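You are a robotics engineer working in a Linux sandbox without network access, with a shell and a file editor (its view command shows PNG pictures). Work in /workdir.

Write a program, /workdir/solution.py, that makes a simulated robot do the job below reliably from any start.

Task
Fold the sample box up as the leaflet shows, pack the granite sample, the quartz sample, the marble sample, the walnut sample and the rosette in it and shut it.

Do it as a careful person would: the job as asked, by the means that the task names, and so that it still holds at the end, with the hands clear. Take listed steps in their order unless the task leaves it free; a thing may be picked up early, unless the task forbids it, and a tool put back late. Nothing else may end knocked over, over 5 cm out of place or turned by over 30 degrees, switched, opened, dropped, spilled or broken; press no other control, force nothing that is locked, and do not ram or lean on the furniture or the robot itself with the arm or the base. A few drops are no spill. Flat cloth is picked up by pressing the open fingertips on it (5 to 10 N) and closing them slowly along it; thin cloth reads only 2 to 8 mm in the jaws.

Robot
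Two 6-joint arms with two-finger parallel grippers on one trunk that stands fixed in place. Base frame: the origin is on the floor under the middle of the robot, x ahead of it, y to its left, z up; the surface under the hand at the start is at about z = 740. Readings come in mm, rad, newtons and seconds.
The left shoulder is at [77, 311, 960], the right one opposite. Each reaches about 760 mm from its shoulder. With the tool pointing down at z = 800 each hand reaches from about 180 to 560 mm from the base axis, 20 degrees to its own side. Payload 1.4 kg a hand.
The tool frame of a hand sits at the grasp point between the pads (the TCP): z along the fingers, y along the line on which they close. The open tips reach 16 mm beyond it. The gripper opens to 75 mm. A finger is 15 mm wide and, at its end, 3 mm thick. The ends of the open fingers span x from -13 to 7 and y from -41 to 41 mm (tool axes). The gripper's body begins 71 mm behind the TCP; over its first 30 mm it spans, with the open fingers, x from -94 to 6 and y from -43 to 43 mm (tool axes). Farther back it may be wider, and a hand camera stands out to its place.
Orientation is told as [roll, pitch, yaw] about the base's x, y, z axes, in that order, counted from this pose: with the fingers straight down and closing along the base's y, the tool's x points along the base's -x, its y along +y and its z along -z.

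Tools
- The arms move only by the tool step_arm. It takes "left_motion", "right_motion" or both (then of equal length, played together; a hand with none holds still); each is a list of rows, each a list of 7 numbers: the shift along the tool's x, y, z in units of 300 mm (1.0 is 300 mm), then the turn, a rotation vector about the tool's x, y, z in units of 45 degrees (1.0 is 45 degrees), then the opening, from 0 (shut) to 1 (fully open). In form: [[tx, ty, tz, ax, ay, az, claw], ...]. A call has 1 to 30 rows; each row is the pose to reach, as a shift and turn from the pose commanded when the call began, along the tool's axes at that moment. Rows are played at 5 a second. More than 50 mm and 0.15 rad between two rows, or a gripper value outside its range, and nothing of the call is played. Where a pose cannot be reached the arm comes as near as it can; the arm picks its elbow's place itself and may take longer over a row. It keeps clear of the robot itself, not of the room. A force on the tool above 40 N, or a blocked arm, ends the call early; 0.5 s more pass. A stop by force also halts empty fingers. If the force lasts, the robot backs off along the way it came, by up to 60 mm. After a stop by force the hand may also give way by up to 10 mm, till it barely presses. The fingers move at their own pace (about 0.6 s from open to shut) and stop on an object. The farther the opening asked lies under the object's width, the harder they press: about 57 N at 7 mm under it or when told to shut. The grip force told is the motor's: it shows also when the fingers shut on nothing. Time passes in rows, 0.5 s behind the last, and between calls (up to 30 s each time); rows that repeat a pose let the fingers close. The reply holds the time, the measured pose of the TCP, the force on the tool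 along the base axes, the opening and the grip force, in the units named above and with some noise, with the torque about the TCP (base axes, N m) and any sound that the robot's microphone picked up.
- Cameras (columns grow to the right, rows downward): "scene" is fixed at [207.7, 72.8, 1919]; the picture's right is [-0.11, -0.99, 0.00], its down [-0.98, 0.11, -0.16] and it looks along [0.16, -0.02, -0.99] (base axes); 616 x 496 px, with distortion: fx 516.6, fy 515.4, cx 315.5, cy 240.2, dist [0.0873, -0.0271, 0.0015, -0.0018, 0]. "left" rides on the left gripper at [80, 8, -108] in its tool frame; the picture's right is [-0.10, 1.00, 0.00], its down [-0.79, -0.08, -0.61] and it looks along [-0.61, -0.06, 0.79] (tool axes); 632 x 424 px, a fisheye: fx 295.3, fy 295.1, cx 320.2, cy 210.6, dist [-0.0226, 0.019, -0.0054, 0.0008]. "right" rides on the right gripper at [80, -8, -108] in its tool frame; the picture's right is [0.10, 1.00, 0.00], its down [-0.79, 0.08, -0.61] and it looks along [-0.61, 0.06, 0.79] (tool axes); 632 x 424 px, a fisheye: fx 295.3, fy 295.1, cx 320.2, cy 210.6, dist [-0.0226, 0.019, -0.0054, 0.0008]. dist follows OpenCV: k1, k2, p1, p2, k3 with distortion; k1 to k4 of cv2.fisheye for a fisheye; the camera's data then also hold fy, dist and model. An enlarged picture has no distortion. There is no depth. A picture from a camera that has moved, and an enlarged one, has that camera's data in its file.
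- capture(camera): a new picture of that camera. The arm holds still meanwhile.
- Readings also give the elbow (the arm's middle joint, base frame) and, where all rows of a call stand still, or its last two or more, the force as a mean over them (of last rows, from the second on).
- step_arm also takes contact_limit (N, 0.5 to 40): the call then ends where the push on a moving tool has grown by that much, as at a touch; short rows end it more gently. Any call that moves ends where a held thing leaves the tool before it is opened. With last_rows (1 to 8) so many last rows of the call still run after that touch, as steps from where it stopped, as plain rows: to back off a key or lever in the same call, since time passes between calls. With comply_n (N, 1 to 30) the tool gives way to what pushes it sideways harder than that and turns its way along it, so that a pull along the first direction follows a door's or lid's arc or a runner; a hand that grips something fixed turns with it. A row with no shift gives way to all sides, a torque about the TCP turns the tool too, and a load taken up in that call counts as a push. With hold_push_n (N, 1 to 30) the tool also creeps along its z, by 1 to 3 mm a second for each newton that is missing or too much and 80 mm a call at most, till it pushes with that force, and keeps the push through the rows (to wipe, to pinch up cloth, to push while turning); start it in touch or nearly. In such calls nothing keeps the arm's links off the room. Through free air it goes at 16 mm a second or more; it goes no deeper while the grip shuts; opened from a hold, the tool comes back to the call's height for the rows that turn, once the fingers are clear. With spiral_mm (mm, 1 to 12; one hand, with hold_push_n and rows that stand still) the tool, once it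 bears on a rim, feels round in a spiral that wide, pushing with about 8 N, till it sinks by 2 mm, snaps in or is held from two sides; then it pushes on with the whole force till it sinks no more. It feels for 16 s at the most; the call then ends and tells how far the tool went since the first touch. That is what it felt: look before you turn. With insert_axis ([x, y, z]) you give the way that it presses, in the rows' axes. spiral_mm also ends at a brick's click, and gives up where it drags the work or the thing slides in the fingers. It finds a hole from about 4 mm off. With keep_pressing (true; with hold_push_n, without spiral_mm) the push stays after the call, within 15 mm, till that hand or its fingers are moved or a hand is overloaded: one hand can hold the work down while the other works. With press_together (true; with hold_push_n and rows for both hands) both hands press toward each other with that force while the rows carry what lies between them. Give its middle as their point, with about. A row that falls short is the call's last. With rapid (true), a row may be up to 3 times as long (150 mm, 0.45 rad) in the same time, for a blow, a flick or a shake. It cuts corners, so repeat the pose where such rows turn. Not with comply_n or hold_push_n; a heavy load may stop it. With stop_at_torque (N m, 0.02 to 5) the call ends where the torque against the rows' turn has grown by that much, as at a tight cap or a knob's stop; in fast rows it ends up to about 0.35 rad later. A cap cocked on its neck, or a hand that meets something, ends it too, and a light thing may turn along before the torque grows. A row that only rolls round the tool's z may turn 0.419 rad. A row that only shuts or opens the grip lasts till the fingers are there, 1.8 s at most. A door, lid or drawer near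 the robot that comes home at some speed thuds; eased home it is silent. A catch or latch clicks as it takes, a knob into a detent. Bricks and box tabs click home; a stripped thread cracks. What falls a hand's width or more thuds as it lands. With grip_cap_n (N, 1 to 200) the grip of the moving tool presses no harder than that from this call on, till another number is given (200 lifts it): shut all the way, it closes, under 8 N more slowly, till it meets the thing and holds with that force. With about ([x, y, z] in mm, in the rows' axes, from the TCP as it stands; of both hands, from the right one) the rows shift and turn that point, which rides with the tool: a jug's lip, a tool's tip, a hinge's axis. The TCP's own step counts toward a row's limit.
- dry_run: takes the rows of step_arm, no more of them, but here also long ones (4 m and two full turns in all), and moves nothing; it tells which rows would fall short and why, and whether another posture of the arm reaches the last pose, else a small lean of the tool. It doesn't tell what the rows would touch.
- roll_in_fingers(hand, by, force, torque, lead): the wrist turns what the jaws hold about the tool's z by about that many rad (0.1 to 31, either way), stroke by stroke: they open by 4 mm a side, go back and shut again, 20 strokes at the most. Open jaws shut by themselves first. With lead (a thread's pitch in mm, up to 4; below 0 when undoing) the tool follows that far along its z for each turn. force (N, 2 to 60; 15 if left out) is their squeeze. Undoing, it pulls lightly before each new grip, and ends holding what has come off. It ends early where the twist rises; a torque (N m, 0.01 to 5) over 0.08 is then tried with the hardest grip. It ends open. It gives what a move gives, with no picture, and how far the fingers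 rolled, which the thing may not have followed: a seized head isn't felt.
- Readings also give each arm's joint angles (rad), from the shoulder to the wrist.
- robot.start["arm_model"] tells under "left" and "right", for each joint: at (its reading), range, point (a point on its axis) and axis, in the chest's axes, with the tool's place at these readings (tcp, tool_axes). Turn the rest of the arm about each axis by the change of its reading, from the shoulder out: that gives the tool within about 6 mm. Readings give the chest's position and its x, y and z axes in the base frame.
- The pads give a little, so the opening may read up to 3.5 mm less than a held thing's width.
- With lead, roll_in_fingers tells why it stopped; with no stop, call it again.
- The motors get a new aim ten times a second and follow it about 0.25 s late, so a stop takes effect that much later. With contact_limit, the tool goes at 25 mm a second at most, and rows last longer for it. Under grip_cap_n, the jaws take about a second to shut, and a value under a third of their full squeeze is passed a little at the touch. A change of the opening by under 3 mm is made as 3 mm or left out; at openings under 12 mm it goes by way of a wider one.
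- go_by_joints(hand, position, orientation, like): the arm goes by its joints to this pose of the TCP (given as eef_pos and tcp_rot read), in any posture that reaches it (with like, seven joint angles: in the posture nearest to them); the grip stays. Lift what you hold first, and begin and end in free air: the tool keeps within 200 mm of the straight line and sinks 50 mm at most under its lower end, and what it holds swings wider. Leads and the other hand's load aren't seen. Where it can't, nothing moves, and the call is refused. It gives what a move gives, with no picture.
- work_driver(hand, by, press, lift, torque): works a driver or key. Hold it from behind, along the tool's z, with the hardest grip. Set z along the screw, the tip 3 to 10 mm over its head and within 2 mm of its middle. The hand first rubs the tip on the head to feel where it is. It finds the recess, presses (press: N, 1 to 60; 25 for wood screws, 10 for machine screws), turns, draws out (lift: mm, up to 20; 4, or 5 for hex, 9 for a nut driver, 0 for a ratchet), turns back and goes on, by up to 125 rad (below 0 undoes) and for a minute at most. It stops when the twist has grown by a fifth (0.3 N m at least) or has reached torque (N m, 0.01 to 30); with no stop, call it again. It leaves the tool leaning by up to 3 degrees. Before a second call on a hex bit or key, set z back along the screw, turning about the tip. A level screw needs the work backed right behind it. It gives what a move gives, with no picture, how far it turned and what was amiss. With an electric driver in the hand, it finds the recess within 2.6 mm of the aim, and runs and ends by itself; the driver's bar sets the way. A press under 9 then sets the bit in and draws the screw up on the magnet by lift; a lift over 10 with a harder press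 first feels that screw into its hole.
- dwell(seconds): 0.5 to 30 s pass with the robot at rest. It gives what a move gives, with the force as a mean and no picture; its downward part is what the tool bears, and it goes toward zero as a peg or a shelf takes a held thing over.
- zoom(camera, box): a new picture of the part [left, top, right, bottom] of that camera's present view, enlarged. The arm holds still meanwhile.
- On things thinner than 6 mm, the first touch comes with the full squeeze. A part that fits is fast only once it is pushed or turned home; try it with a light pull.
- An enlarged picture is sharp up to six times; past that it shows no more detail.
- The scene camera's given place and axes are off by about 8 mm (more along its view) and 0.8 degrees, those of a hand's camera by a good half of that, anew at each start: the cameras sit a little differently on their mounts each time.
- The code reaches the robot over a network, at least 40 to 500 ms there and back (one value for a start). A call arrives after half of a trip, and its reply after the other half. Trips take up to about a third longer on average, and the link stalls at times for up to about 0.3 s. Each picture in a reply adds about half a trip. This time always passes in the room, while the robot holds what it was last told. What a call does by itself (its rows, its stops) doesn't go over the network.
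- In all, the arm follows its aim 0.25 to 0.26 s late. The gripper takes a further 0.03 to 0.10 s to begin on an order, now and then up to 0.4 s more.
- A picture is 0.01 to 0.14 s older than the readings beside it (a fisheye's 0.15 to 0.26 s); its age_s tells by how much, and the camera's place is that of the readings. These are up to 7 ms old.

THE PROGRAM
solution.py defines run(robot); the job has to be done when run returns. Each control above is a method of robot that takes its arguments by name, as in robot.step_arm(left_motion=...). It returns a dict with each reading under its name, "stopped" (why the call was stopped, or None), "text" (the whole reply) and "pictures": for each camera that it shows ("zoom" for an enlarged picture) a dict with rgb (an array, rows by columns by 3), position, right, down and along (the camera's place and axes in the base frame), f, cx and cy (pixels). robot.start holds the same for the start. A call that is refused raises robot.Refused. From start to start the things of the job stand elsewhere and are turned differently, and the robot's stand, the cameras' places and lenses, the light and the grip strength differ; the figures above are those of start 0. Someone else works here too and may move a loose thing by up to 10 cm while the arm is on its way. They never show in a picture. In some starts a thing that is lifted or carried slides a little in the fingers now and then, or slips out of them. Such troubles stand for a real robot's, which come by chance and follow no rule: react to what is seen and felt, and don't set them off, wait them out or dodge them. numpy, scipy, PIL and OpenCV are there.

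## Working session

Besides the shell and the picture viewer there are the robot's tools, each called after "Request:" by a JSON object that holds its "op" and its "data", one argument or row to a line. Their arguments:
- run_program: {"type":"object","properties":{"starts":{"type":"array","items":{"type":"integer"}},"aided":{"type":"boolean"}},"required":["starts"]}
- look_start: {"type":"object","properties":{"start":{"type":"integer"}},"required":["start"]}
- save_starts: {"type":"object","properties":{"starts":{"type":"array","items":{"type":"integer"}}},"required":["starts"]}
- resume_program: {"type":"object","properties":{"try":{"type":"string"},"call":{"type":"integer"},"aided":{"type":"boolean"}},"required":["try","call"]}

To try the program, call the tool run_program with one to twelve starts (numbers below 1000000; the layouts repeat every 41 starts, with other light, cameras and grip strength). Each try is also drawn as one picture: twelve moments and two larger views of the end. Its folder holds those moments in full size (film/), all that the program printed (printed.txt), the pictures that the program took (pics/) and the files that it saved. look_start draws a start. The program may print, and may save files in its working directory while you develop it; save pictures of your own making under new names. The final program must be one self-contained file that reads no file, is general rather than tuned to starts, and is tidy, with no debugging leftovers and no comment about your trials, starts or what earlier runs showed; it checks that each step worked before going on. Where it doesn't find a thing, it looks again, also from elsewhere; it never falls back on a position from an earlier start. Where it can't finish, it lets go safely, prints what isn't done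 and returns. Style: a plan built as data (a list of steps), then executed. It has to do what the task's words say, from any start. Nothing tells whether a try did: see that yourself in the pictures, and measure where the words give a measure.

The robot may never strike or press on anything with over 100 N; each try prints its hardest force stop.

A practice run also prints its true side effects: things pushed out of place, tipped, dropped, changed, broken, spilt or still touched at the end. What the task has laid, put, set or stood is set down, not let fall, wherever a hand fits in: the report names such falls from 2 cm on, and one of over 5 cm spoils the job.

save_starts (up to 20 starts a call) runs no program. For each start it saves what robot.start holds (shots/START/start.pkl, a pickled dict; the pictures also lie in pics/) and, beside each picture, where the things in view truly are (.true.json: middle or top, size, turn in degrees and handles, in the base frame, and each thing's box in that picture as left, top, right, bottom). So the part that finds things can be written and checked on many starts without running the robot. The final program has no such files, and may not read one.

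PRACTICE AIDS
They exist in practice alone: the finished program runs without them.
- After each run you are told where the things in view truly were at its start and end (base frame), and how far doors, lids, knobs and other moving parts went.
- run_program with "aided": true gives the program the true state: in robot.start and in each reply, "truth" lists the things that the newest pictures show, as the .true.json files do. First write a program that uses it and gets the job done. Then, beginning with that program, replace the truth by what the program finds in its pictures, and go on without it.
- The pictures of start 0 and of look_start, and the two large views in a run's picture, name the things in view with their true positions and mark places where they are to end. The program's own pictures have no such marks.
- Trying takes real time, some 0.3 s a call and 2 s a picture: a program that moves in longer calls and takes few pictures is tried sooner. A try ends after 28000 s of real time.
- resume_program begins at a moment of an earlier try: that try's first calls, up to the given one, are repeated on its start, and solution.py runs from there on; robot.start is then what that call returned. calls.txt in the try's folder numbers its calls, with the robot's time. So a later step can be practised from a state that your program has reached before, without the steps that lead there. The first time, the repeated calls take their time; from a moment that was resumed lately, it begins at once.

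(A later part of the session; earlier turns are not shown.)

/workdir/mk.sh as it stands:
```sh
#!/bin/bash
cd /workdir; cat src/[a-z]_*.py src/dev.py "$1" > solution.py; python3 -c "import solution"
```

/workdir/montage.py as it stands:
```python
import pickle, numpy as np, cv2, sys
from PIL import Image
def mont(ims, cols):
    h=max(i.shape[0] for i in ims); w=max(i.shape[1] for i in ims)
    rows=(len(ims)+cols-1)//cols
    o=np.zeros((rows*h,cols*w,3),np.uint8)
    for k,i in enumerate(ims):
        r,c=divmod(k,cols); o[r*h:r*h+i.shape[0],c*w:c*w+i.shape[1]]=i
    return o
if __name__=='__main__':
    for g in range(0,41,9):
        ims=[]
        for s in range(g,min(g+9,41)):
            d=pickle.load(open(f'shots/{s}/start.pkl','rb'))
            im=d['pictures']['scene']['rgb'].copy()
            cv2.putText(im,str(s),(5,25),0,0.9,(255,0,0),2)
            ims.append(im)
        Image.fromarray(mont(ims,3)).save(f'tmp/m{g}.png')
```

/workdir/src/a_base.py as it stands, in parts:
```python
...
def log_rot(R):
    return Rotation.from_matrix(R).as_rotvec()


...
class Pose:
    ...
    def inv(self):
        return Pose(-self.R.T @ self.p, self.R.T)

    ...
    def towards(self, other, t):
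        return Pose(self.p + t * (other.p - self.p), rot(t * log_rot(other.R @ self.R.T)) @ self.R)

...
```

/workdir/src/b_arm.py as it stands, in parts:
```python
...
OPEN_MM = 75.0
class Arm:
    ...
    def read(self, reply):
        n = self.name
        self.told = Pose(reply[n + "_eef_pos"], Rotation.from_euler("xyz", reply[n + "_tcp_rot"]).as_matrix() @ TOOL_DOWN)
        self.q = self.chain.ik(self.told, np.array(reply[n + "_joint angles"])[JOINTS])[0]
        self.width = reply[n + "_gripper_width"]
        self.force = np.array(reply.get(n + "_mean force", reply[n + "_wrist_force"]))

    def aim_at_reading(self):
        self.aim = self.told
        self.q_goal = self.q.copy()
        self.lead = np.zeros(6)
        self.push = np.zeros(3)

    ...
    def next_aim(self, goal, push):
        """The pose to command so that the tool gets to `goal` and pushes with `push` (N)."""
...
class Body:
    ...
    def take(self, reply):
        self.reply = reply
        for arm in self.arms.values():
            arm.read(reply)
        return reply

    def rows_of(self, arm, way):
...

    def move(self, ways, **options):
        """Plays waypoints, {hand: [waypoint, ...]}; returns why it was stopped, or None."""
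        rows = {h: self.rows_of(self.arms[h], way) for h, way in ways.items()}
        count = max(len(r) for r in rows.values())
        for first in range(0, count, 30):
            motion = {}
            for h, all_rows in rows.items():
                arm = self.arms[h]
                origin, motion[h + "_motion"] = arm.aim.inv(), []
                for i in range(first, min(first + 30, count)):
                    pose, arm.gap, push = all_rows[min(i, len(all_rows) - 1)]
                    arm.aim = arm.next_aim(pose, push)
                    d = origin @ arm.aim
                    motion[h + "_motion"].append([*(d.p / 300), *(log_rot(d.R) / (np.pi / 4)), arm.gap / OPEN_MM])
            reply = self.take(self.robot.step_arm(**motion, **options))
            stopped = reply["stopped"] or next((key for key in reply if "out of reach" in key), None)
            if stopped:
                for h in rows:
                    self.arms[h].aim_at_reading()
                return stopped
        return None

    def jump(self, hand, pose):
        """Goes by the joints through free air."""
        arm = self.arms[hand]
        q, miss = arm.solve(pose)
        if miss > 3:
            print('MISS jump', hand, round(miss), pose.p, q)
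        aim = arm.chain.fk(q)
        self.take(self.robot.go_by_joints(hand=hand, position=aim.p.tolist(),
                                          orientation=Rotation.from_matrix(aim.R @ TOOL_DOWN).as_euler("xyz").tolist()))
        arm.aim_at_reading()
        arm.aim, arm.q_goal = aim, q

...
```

Request:
{"op": "resume_program", "data": {
  "try": "009_start39",
  "call": 46,
  "aided": true
}}

```text
start 39: the program crashed; ended at 46 s after 2 calls; force stops 0; side effects: none; picture: runs/015_start39/film.png
truly, at the start (base frame, mm): sample box middle [420.0, -113.0, 741.0], turned -165.0 degrees; granite sample middle [377.0, 186.0, 750.0], turned 70.0 degrees; sample box inside top [420.0, -114.0, 743.0], turned -165.0 degrees; quartz sample middle [477.0, 130.0, 750.0], turned -102.0 degrees; marble sample middle [259.0, 308.0, 750.0], turned 135.0 degrees; walnut sample middle [607.0, 226.0, 749.0], turned -94.0 degrees; rosette middle [506.0, 245.0, 750.0], turned -142.0 degrees; sample box right front ear middle [275.0, -39.0, 741.0], turned to -0.0 degrees (shut 90.0, open 0.0); sample box inner wall middle [378.0, 47.0, 741.0], turned to -0.0 degrees (shut 90.0, open 0.0); sample box right side middle [301.0, -143.0, 741.0], turned to 0.0 degrees (shut 90.0, open 0.0); sample box front wall middle [393.0, -9.0, 741.0], turned to -0.0 degrees (shut 90.0, open 0.0); sample box wall top middle [386.0, 19.0, 741.0], turned to -0.0 degrees (shut 90.0, open 0.0); sample box left front ear middle [511.0, 22.0, 741.0], turned to -0.0 degrees (shut 90.0, open 0.0); sample box right back ear middle [328.0, -246.0, 741.0], turned to 0.0 degrees (shut 90.0, open 0.0); sample box back wall middle [447.0, -216.0, 741.0], turned to -0.0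 degrees (shut 90.0, open 0.0); sample box left side middle [538.0, -82.0, 741.0], turned to 0.0 degrees (shut 90.0, open 0.0)
truly, at the end (base frame, mm): sample box middle [420.0, -113.0, 741.0], turned -165.0 degrees; granite sample middle [377.0, 186.0, 750.0], turned 70.0 degrees; sample box inside top [420.0, -114.0, 743.0], turned -165.0 degrees; quartz sample middle [477.0, 130.0, 750.0], turned -102.0 degrees; marble sample middle [259.0, 308.0, 750.0], turned 135.0 degrees; walnut sample middle [607.0, 226.0, 749.0], turned -94.0 degrees; rosette middle [506.0, 245.0, 750.0], turned -142.0 degrees; sample box left side middle [538.0, -82.0, 741.0], turned to 0.0 degrees (shut 90.0, open 0.0); sample box front wall middle [393.0, -9.0, 741.0], turned to -0.0 degrees (shut 90.0, open 0.0); sample box left front ear middle [511.0, 22.0, 741.0], turned to -0.0 degrees (shut 90.0, open 0.0); sample box wall top middle [386.0, 19.0, 741.0], turned to -0.0 degrees (shut 90.0, open 0.0); sample box inner wall middle [378.0, 47.0, 741.0], turned to -0.0 degrees (shut 90.0, open 0.0); sample box back wall middle [447.0, -216.0, 741.0], turned to -0.0 degrees (shut 90.0, open 0.0); sample box left back ear middle [565.0, -185.0, 741.0], turned to 0.0 degrees (shut 90.0, open 0.0); sample box right side middle [301.0, -143.0, 741.0], turned to 0.0 degrees (shut 90.0, open 0.0); sample box right front ear middle [275.0, -39.0, 741.0], turned to -0.0 degrees (shut 90.0, open 0.0)
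truly, parts that move: sample box right front ear turns from 90 (shut) to 0 (open) degrees: -0 at the start, -0 to -0 on the way, -0 at the end; sample box inner wall turns from 90 (shut) to 0 (open) degrees: -0 at the start, -0 to -0 on the way, -0 at the end; sample box right side turns from 90 (shut) to 0 (open) degrees: 0 at the start, 0 to 0 on the way, 0 at the end; sample box front wall turns from 90 (shut) to 0 (open) degrees: -0 at the start, -0 to -0 on the way, -0 at the end; sample box wall top turns from 90 (shut) to 0 (open) degrees: -0 at the start, -0 to -0 on the way, -0 at the end; sample box left front ear turns from 90 (shut) to 0 (open) degrees: -0 at the start, -0 to -0 on the way, -0 at the end; sample box right back ear turns from 90 (shut) to 0 (open) degrees: 0 at the start, 0 to 0 on the way, 0 at the end; sample box back wall turns from 90 (shut) to 0 (open) degrees: -0 at the start, -0 to -0 on the way, -0 at the end
Traceback (most recent call last):
  File "solution.py", line 540, in run
    body.jump('left', hold(90)); body.move({'left': [To(gap=0), To(hold(10)), To(hold(2), push=(0, 0, -15))]})
                                 ~~~~~~~~~^^^^^^^^^^^^^^^^^^^^^^^^^^^^^^^^^^^^^^^^^^^^^^^^^^^^^^^^^^^^^^^^^^^^
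  File "solution.py", line 265, in move
    reply = self.take(self.robot.step_arm(**motion, **options))
                      ~~~~~~~~~~~~~~~~~~~^^^^^^^^^^^^^^^^^^^^^
  File "solution.py", line 467, in call
    r = getattr(self._r, name)(**kw)
Refused: row 5 steps farther than a row can; nothing moved
```

```bash
cd /workdir; python3 - <<'EOF'
s=open('src/b_arm.py').read()
a=s.index('    def move(self'); b=s.index('    def jump(')
s=s[:a]+'''    def move(self, ways, **options):
        """Plays waypoints, {hand: [waypoint, ...]}; returns why it was stopped, or None."""
        rows = {h: self.rows_of(self.arms[h], way) for h, way in ways.items()}
        aims = [{h: (self.arms[h].aim, self.arms[h].gap) for h in rows}]
        for i in range(max(len(r) for r in rows.values())):
            last, new = aims[-1], {}
            for h, r in rows.items():
                pose, gap, push = r[min(i, len(r) - 1)]
                new[h] = (self.arms[h].next_aim(pose, push), gap)
            steps = [last[h][0].inv() @ new[h][0] for h in rows]
            n = int(max(max(np.linalg.norm(d.p) / 47, np.linalg.norm(log_rot(d.R)) / 0.14) for d in steps)) + 1
            aims += [{h: (last[h][0].towards(new[h][0], k / n), new[h][1]) for h in rows} for k in range(1, n + 1)]
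        for first in range(1, len(aims), 30):
            motion = {}
            for h in rows:
                arm = self.arms[h]
                origin, motion[h + "_motion"] = arm.aim.inv(), []
                for arm.aim, arm.gap in (row[h] for row in aims[first:first + 30]):
                    d = origin @ arm.aim
                    motion[h + "_motion"].append([*(d.p / 300), *(log_rot(d.R) / (np.pi / 4)), arm.gap / OPEN_MM])
            reply = self.take(self.robot.step_arm(**motion, **options))
            stopped = reply["stopped"] or next((key for key in reply if "out of reach" in key), None)
            if stopped:
                for h in rows:
                    self.arms[h].aim_at_reading()
                return stopped
        return None

'''+s[b:]
open('src/b_arm.py','w').write(s)
EOF
./mk.sh exp/e3.py
```

```text
(no output)
```

Request:
{"op": "resume_program", "data": {
  "try": "009_start39",
  "call": 46,
  "aided": true
}}

```text
start 39: the program ran to its end; ended at 63 s after 16 calls; force stops 0; side effects: sample box is still touched; picture: runs/016_start39/film.png
truly, at the start (base frame, mm): sample box middle [420.0, -113.0, 741.0], turned -165.0 degrees; granite sample middle [377.0, 186.0, 750.0], turned 70.0 degrees; sample box inside top [420.0, -114.0, 743.0], turned -165.0 degrees; quartz sample middle [477.0, 130.0, 750.0], turned -102.0 degrees; marble sample middle [259.0, 308.0, 750.0], turned 135.0 degrees; walnut sample middle [607.0, 226.0, 749.0], turned -94.0 degrees; rosette middle [506.0, 245.0, 750.0], turned -142.0 degrees; sample box right front ear middle [275.0, -39.0, 741.0], turned to -0.0 degrees (shut 90.0, open 0.0); sample box inner wall middle [378.0, 47.0, 741.0], turned to -0.0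 degrees (shut 90.0, open 0.0); sample box right side middle [301.0, -143.0, 741.0], turned to 0.0 degrees (shut 90.0, open 0.0); sample box front wall middle [393.0, -9.0, 741.0], turned to -0.0 degrees (shut 90.0, open 0.0); sample box wall top middle [386.0, 19.0, 741.0], turned to -0.0 degrees (shut 90.0, open 0.0); sample box left front ear middle [511.0, 22.0, 741.0], turned to -0.0 degrees (shut 90.0, open 0.0); sample box right back ear middle [328.0, -246.0, 741.0], turned to 0.0 degrees (shut 90.0, open 0.0); sample box back wall middle [447.0, -216.0, 741.0], turned to -0.0 degrees (shut 90.0, open 0.0); sample box left side middle [538.0, -82.0, 741.0], turned to 0.0 degrees (shut 90.0, open 0.0)
truly, at the end (base frame, mm): sample box middle [422.0, -113.0, 741.0], turned -164.0 degrees; granite sample middle [377.0, 186.0, 750.0], turned 70.0 degrees; sample box inside top [423.0, -115.0, 743.0], turned -164.0 degrees; quartz sample middle [477.0, 130.0, 750.0], turned -102.0 degrees; marble sample middle [259.0, 308.0, 750.0], turned 135.0 degrees; walnut sample middle [607.0, 226.0, 749.0], turned -94.0 degrees; rosette middle [506.0, 245.0, 750.0], turned -142.0 degrees; sample box front wall middle [393.0, -10.0, 742.0], turned to 0.0 degrees (shut 90.0, open 0.0); sample box right side middle [305.0, -147.0, 741.0], turned to -0.0 degrees (shut 90.0, open 0.0); sample box left side middle [540.0, -80.0, 742.0], turned to 0.0 degrees (shut 90.0, open 0.0); sample box left front ear middle [510.0, 23.0, 742.0], turned to 0.0 degrees (shut 90.0, open 0.0); sample box right back ear middle [334.0, -250.0, 742.0], turned to 0.0 degrees (shut 90.0, open 0.0); sample box wall top middle [385.0, 18.0, 742.0], turned to -0.0 degrees (shut 90.0, open 0.0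); sample box inner wall middle [377.0, 45.0, 742.0], turned to -0.0 degrees (shut 90.0, open 0.0); sample box back wall middle [452.0, -217.0, 742.0], turned to 0.0 degrees (shut 90.0, open 0.0); sample box right front ear middle [275.0, -43.0, 742.0], turned to 0.0 degrees (shut 90.0, open 0.0)
truly, parts that move: sample box right front ear turns from 90 (shut) to 0 (open) degrees: -0 at the start, -0 to -0 on the way, 0 at the end; sample box inner wall turns from 90 (shut) to 0 (open) degrees: -0 at the start, -0 to -0 on the way, -0 at the end; sample box right side turns from 90 (shut) to 0 (open) degrees: 0 at the start, 0 to 5.7 on the way, -0 at the end; sample box front wall turns from 90 (shut) to 0 (open) degrees: -0 at the start, -0 to -0 on the way, 0 at the end; sample box wall top turns from 90 (shut) to 0 (open) degrees: -0 at the start, -0 to -0 on the way, -0 at the end; sample box left front ear turns from 90 (shut) to 0 (open) degrees: -0 at the start, -0 to -0 on the way, 0 at the end; sample box right back ear turns from 90 (shut) to 0 (open) degrees: 0 at the start, 0 to 0 on the way, 0 at the end; sample box back wall turns from 90 (shut) to 0 (open) degrees: -0 at the start, -0 to -0 on the way, 0 at the end
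r tip [142.4  52.4   0.4] goal [146.5  50.   -1. ] F [11.2  0.9  3.9] w 60.6 l tip [-50.6 -44.6  -1.2] goal [-60. -40.   2.] F [-1.8 -1.7 16.6] w 0.0
#52 : box [421, -113, 741] y-165 t0
[state 52] pushed
r tip [141.4  53.3   5.6] goal [145.8  50.    7.7] F [ 5.9  1.  -3.9] w 60.5
#54 10: box [422, -113, 741] y-164 t0 RS=6
r tip [91.4 37.5 27.2] goal [143.5  50.   16.1] F [ 0.5 -0.1 -1.1] w 60.0
#56 20: box [422, -113, 741] y-164 t0
r tip [91.9 38.7 32.5] goal [139.8  50.   24. ] F [ 0.6 -0.6 -1.5] w 60.0
#58 30: box [422, -113, 741] y-164 t0
r tip [99.1 40.6 36.7] goal [131.9  50.   34.3] F [1.7 0.1 0. ] w 60.0
#60 45: box [422, -113, 741] y-164 t0
[state 60] up
#62 let go: box [422, -113, 741] y-164 t0
[state 62] let go
```

```bash
cd /workdir; ls runs/016*/pics/*.png | tr '\n' ' '; python3 - <<'EOF'
from montage import *
import glob
fs=sorted(glob.glob('runs/016*/pics/*zoom.png'))[:2]+[glob.glob('runs/014*/pics/062_zoom.png')[0]]
ims=[cv2.resize(np.clip((np.array(Image.open(f).convert('RGB'))/255.)**0.5*255,0,255).astype(np.uint8)[150:400,220:440],None,fx=2.5,fy=2.5,interpolation=cv2.INTER_CUBIC) for f in fs]
Image.fromarray(mont(ims,3)).save('tmp/a.png')
EOF
```

```text
runs/016_start39/pics/064_zoom.png runs/016_start39/pics/066_zoom.png runs/016_start39/pics/068_zoom.png runs/016_start39/pics/070_zoom.png runs/016_start39/pics/073_zoom.png runs/016_start39/pics/075_zoom.png 
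```

View /workdir/tmp/a.png

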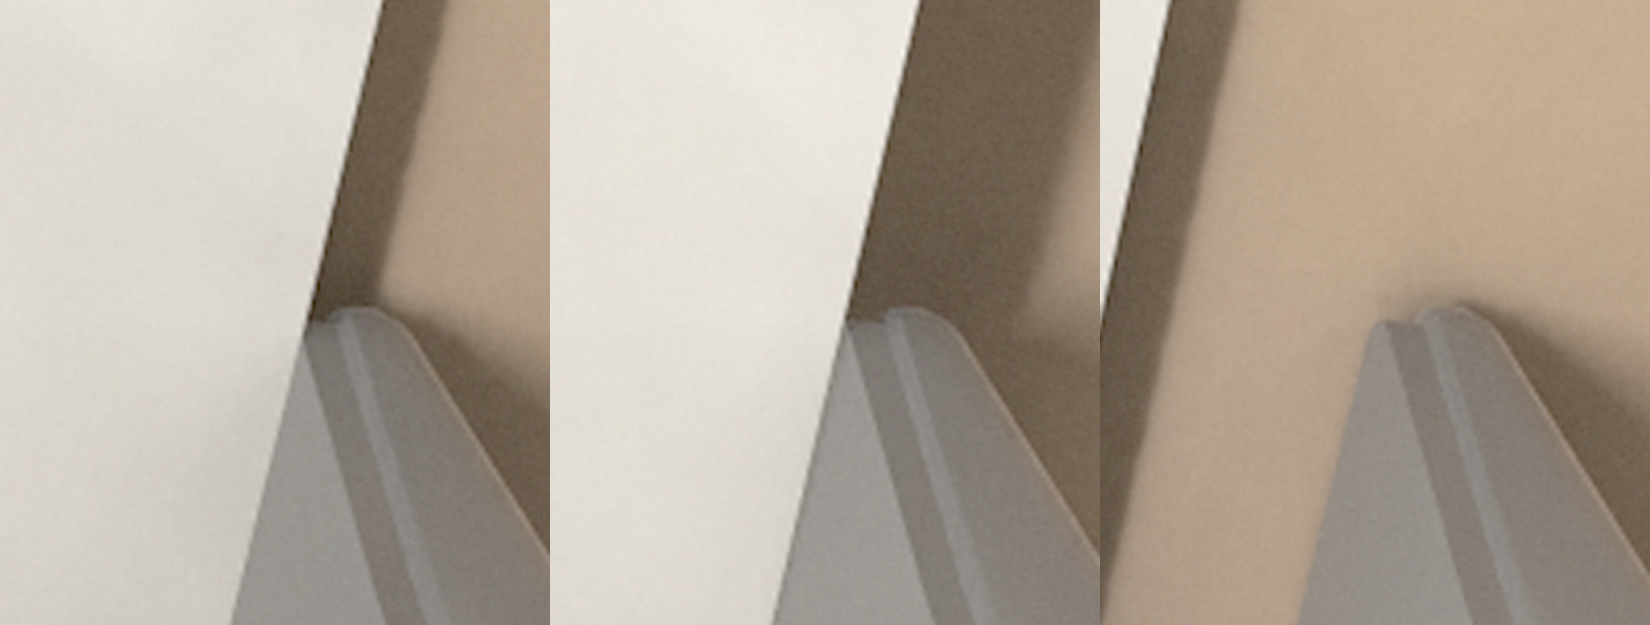

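```bash
cd /workdir && ls -la . src exp && wc -l src/*.py
```

```text
.:
total 104
drwxr-xr-x 10 agent agent  4096 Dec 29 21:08 .
drwxr-xr-x 22 root  root   4096 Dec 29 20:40 ..
-rw-r--r--  1 agent agent   608 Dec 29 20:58 blank.py
-rw-r--r--  1 agent agent  2496 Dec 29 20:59 cal.py
drwxr-xr-x  2 agent agent  4096 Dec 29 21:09 exp
-rw-r--r--  1 agent agent  3253 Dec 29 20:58 fit.py
-rw-r--r--  1 agent agent  1736 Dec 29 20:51 kin.py
-rwxr-xr-x  1 agent agent   104 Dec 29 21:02 mk.sh
-rw-r--r--  1 agent agent   704 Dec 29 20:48 montage.py
drwxr-xr-x  2 agent agent  4096 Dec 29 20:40 pics
drwxr-xr-x 16 agent agent  4096 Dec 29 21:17 runs
drwxr-xr-x 43 agent agent  4096 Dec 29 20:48 shots
-rw-r--r--  1 agent agent   628 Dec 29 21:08 show.py
-rw-r--r--  1 agent agent 25597 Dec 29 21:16 solution.py
drwxr-xr-x  2 agent agent  4096 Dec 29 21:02 src
drwxr-xr-x  3 agent agent  4096 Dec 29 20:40 start0
drwxr-xr-x  2 agent agent  4096 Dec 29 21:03 state
drwxr-xr-x  2 agent agent  4096 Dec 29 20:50 tmp
-rw-r--r--  1 agent agent  1792 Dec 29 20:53 vis.py

exp:
total 20
drwxr-xr-x  2 agent agent 4096 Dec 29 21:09 .
drwxr-xr-x 10 agent agent 4096 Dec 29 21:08 ..
-rw-r--r--  1 agent agent  745 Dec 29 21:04 e1.py
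-rw-r--r--  1 agent agent 1202 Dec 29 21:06 e2.py
-rw-r--r--  1 agent agent 1515 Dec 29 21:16 e3.py

src:
total 40
drwxr-xr-x  2 agent agent 4096 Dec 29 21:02 .
drwxr-xr-x 10 agent agent 4096 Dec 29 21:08 ..
-rw-r--r--  1 agent agent 4231 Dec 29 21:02 a_base.py
-rw-r--r--  1 agent agent 6901 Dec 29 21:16 b_arm.py
-rw-r--r--  1 agent agent 7657 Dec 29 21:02 c_view.py
-rw-r--r--  1 agent agent 5293 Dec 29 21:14 dev.py
  135 src/a_base.py
  160 src/b_arm.py
  153 src/c_view.py
   94 src/dev.py
  542 total
```

```bash
cd /workdir && cat src/a_base.py src/b_arm.py
```

```text
import numpy as np
import cv2
from scipy import ndimage
from scipy.optimize import least_squares
from scipy.spatial.transform import Rotation

HANDS = ("left", "right")
TABLE_Z = 740.0
UP = np.array([0.0, 0.0, 1.0])
TOOL_DOWN = np.diag([-1.0, 1.0, -1.0])
JOINTS = [0, 1, 3, 4, 5, 6]


class Trouble(Exception):
    """A step did not work."""


# ---------------------------------------------------------------- geometry

def vec(*v):
    return np.array(v, float)


def unit(v):
    v = np.asarray(v, float)
    return v / np.linalg.norm(v, axis=-1, keepdims=True)


def rot(v):
    """Rotation matrix of a rotation vector."""
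    return cv2.Rodrigues(np.asarray(v, float))[0]


def log_rot(R):
    return Rotation.from_matrix(R).as_rotvec()


def rx(deg):
    return rot([np.radians(deg), 0, 0])


def ry(deg):
    return rot([0, np.radians(deg), 0])


def rz(deg):
    return rot([0, 0, np.radians(deg)])


def wrap(deg, period=360.0):
    return (deg + period / 2) % period - period / 2


class Pose:
    """A place and a set of axes; `a @ b` chains poses, `a @ points` maps points."""

    def __init__(self, p=(0, 0, 0), R=None):
        self.p = np.array(p, float)
        self.R = np.eye(3) if R is None else np.array(R, float)

    def __matmul__(self, other):
        if isinstance(other, Pose):
            return Pose(self.R @ other.p + self.p, self.R @ other.R)
        return np.asarray(other, float) @ self.R.T + self.p

    def inv(self):
        return Pose(-self.R.T @ self.p, self.R.T)

    def shifted(self, d):
        return Pose(self.p + d, self.R)

    def towards(self, other, t):
        return Pose(self.p + t * (other.p - self.p), rot(t * log_rot(other.R @ self.R.T)) @ self.R)

    def yaw(self):
        return np.degrees(np.arctan2(self.R[1, 0], self.R[0, 0]))


def turn_about(point, R):
    point = np.asarray(point, float)
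    return Pose(point - R @ point, R)


# -------------------------------------------------------------- kinematics

class Chain:
    """The arm as robot.start["arm_model"] describes it."""

    LINK_MASS = (1.47, 0.98, 0.47, 0.40, 0.70)

    def __init__(self, model, chest):
        self.at = np.array(model["at"])[JOINTS]
        self.range = np.array(model["range"])[JOINTS]
        self.points = np.array(model["point"])[JOINTS] + chest
        self.axes = unit(np.array(model["axis"])[JOINTS])
        self.cross = [np.cross(np.eye(3), a) for a in self.axes]
        self.tool = Pose(np.array(model["tcp"]) + chest, Rotation.from_matrix(np.array(model["tool_axes"]).T).as_matrix())

    def links(self, q):
        """The tool's pose, and a point and the axis of each joint."""
        R, t = np.eye(3), np.zeros(3)
        points, axes = np.empty((6, 3)), np.empty((6, 3))
        for i, K in enumerate(self.cross):
            points[i], axes[i] = R @ self.points[i] + t, R @ self.axes[i]
            a = q[i] - self.at[i]
            R = R @ (np.eye(3) + np.sin(a) * K + (1 - np.cos(a)) * K @ K)
            t = points[i] - R @ self.points[i]
        return Pose(t, R) @ self.tool, points, axes

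    def fk(self, q):
        return self.links(q)[0]

    def jacobian(self, q):
        tool, points, axes = self.links(q)
        return np.r_[np.cross(axes, tool.p - points).T, axes.T]

    def ik(self, goal, q):
        """Joint angles for a pose, and by how much (about mm) they miss it."""
        q = np.array(q, float)
        for _ in range(40):
            tool, points, axes = self.links(q)
            e = np.r_[(goal.p - tool.p) / 200, log_rot(goal.R @ tool.R.T)]
            J = np.r_[np.cross(axes, tool.p - points).T / 200, axes.T]
            dq = np.linalg.solve(J.T @ J + 1e-3 * np.eye(6), J.T @ e)
            new = np.clip(q + dq * min(1.0, 0.5 / (np.abs(dq).max() + 1e-9)), self.range[:, 0], self.range[:, 1])
            if np.abs(new - q).max() < 1e-4:
                break
            q = new
        return q, 200 * np.abs(e).max()

    def weight_torque(self, q):
        tool, P, A = self.links(q)
        middles = np.r_[(P[1:5] + P[2:6]) / 2, [tool @ (-40, 0, -90)]]
        pull = np.outer(self.LINK_MASS, -9.81e-3 * UP)
        return np.array([0.0] + [A[i] @ np.cross(middles[i - 1:] - P[i], pull[i - 1:]).sum(0) for i in range(1, 6)])


# ------------------------------------------------------------------ motion

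FRICTION_LAG = vec(0.003, 0.0062, 0.004, 0.003, 0.004, 0.003)    # rad that a joint trails its aim
STIFFNESS = vec(80, 80, 80, 10, 10, 10)                          # N m per rad
SAG = np.radians(vec(0, 0.035, 0.04, 0.35, 0.1, 0))              # rad per N m of the arm's weight
OPEN_MM = 75.0


class Arm:
    """One arm. Poses are true ones: the readings corrected by the calibration."""

    def __init__(self, name, start):
        self.name = name
        self.chain = Chain(start["arm_model"][name], vec(*start["chest position"]))
        self.offset = np.zeros(6)
        self.q = self.chain.at.copy()
        self.read(start)
        picture = start["pictures"][name]
        self.mount_told = self.told.inv() @ camera_pose(picture)
        self.mount = self.mount_told
        self.gap = OPEN_MM
        self.aim_at_reading()

    def read(self, reply):
        n = self.name
        self.told = Pose(reply[n + "_eef_pos"], Rotation.from_euler("xyz", reply[n + "_tcp_rot"]).as_matrix() @ TOOL_DOWN)
        self.q = self.chain.ik(self.told, np.array(reply[n + "_joint angles"])[JOINTS])[0]
        self.width = reply[n + "_gripper_width"]
        self.force = np.array(reply.get(n + "_mean force", reply[n + "_wrist_force"]))

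    def aim_at_reading(self):
        self.aim = self.told
        self.q_goal = self.q.copy()
        self.lead = np.zeros(6)
        self.push = np.zeros(3)

    def bend(self, q):
        return self.offset + SAG * self.chain.weight_torque(q)

    def pose_at(self, q):
        return self.chain.fk(q + self.bend(q))

    @property
    def pose(self):
        return self.pose_at(self.q)

    @property
    def goal(self):
        return self.pose_at(self.q_goal)

    def solve(self, goal, q=None):
        """Joint readings at which the tool truly has this pose, and the miss."""
        if q is None:
            d = goal.p - self.chain.points[0]
            q = vec(np.arctan2(d[1], d[0]) * self.chain.axes[0, 2], 0.6, 1.2, 0.6, 1.57, 0)
            q = self.chain.ik(goal, q)[0]
        for _ in range(2):
            bend = self.bend(q)
            q, miss = self.chain.ik(goal, q + bend)
            q = q - bend
        return q, miss

    def slack(self, q):
        """How far (rad) the nearest joint is from its stop."""
        return min((q - self.chain.range[:, 0]).min(), (self.chain.range[:, 1] - q).min())

    def next_aim(self, goal, push):
        """The pose to command so that the tool gets to `goal` and pushes with `push` (N)."""
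        q, miss = self.solve(goal, self.q_goal)
        if miss > 3:
            print('MISS', self.name, round(miss), goal.p, q)
        self.lead = np.clip(self.lead + 3 * (q - self.q_goal), -FRICTION_LAG, FRICTION_LAG)
        self.q_goal, self.push = q, np.array(push, float)
        wind = self.chain.jacobian(q)[:3].T @ self.push / 1000 / STIFFNESS
        return self.chain.fk(np.clip(q + self.lead + wind, self.chain.range[:, 0] + 0.003, self.chain.range[:, 1] - 0.003))


class To:
    """A waypoint: pose, opening (mm) and push (N); what is left out stays as it was."""

    def __init__(self, pose=None, gap=None, push=None, speed=150.0, rows=1):
        self.pose, self.gap, self.push, self.speed, self.rows = pose, gap, push, speed, rows


class Body:
    """Both arms and the cameras."""

    def __init__(self, robot):
        self.robot = robot
        self.arms = {h: Arm(h, robot.start) for h in HANDS}
        self.reply = robot.start

    def take(self, reply):
        self.reply = reply
        for arm in self.arms.values():
            arm.read(reply)
        return reply

    def rows_of(self, arm, way):
        pose, gap, push, rows = arm.goal, arm.gap, arm.push, []
        for to in way:
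            to = To(to) if isinstance(to, Pose) else to
            end = pose if to.pose is None else to.pose
            end_gap = gap if to.gap is None else to.gap
            end_push = push if to.push is None else np.array(to.push, float)
            travel = max(np.linalg.norm(end.p - pose.p), np.linalg.norm(end_push - push) * 4)
            turn = np.linalg.norm(log_rot(end.R @ pose.R.T))
            n = int(np.ceil(max(to.rows, travel / (to.speed / 5), turn / min(0.12, to.speed / 600)) - 1e-6))
            for t in np.arange(1, n + 1) / n:
                rows.append((pose.towards(end, t), gap + t * (end_gap - gap), push + t * (end_push - push)))
            pose, gap, push = end, end_gap, end_push
        return rows

    def move(self, ways, **options):
        """Plays waypoints, {hand: [waypoint, ...]}; returns why it was stopped, or None."""
        rows = {h: self.rows_of(self.arms[h], way) for h, way in ways.items()}
        aims = [{h: (self.arms[h].aim, self.arms[h].gap) for h in rows}]
        for i in range(max(len(r) for r in rows.values())):
            last, new = aims[-1], {}
            for h, r in rows.items():
                pose, gap, push = r[min(i, len(r) - 1)]
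                new[h] = (self.arms[h].next_aim(pose, push), gap)
            steps = [last[h][0].inv() @ new[h][0] for h in rows]
            n = int(max(max(np.linalg.norm(d.p) / 47, np.linalg.norm(log_rot(d.R)) / 0.14) for d in steps)) + 1
            aims += [{h: (last[h][0].towards(new[h][0], k / n), new[h][1]) for h in rows} for k in range(1, n + 1)]
        for first in range(1, len(aims), 30):
            motion = {}
            for h in rows:
                arm = self.arms[h]
                origin, motion[h + "_motion"] = arm.aim.inv(), []
                for arm.aim, arm.gap in (row[h] for row in aims[first:first + 30]):
                    d = origin @ arm.aim
                    motion[h + "_motion"].append([*(d.p / 300), *(log_rot(d.R) / (np.pi / 4)), arm.gap / OPEN_MM])
            reply = self.take(self.robot.step_arm(**motion, **options))
            stopped = reply["stopped"] or next((key for key in reply if "out of reach" in key), None)
            if stopped:
                for h in rows:
                    self.arms[h].aim_at_reading()
                return stopped
        return None

    def jump(self, hand, pose):
        """Goes by the joints through free air."""
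        arm = self.arms[hand]
        q, miss = arm.solve(pose)
        if miss > 3:
            print('MISS jump', hand, round(miss), pose.p, q)
        aim = arm.chain.fk(q)
        self.take(self.robot.go_by_joints(hand=hand, position=aim.p.tolist(),
                                          orientation=Rotation.from_matrix(aim.R @ TOOL_DOWN).as_euler("xyz").tolist()))
        arm.aim_at_reading()
        arm.aim, arm.q_goal = aim, q

    def look(self, hand):
        """A picture of a hand's camera, placed by the calibration."""
        arm = self.arms[hand]
        self.shot = self.robot.capture(camera=hand)
        return View(self.shot["pictures"][hand], arm.pose @ arm.mount)
```

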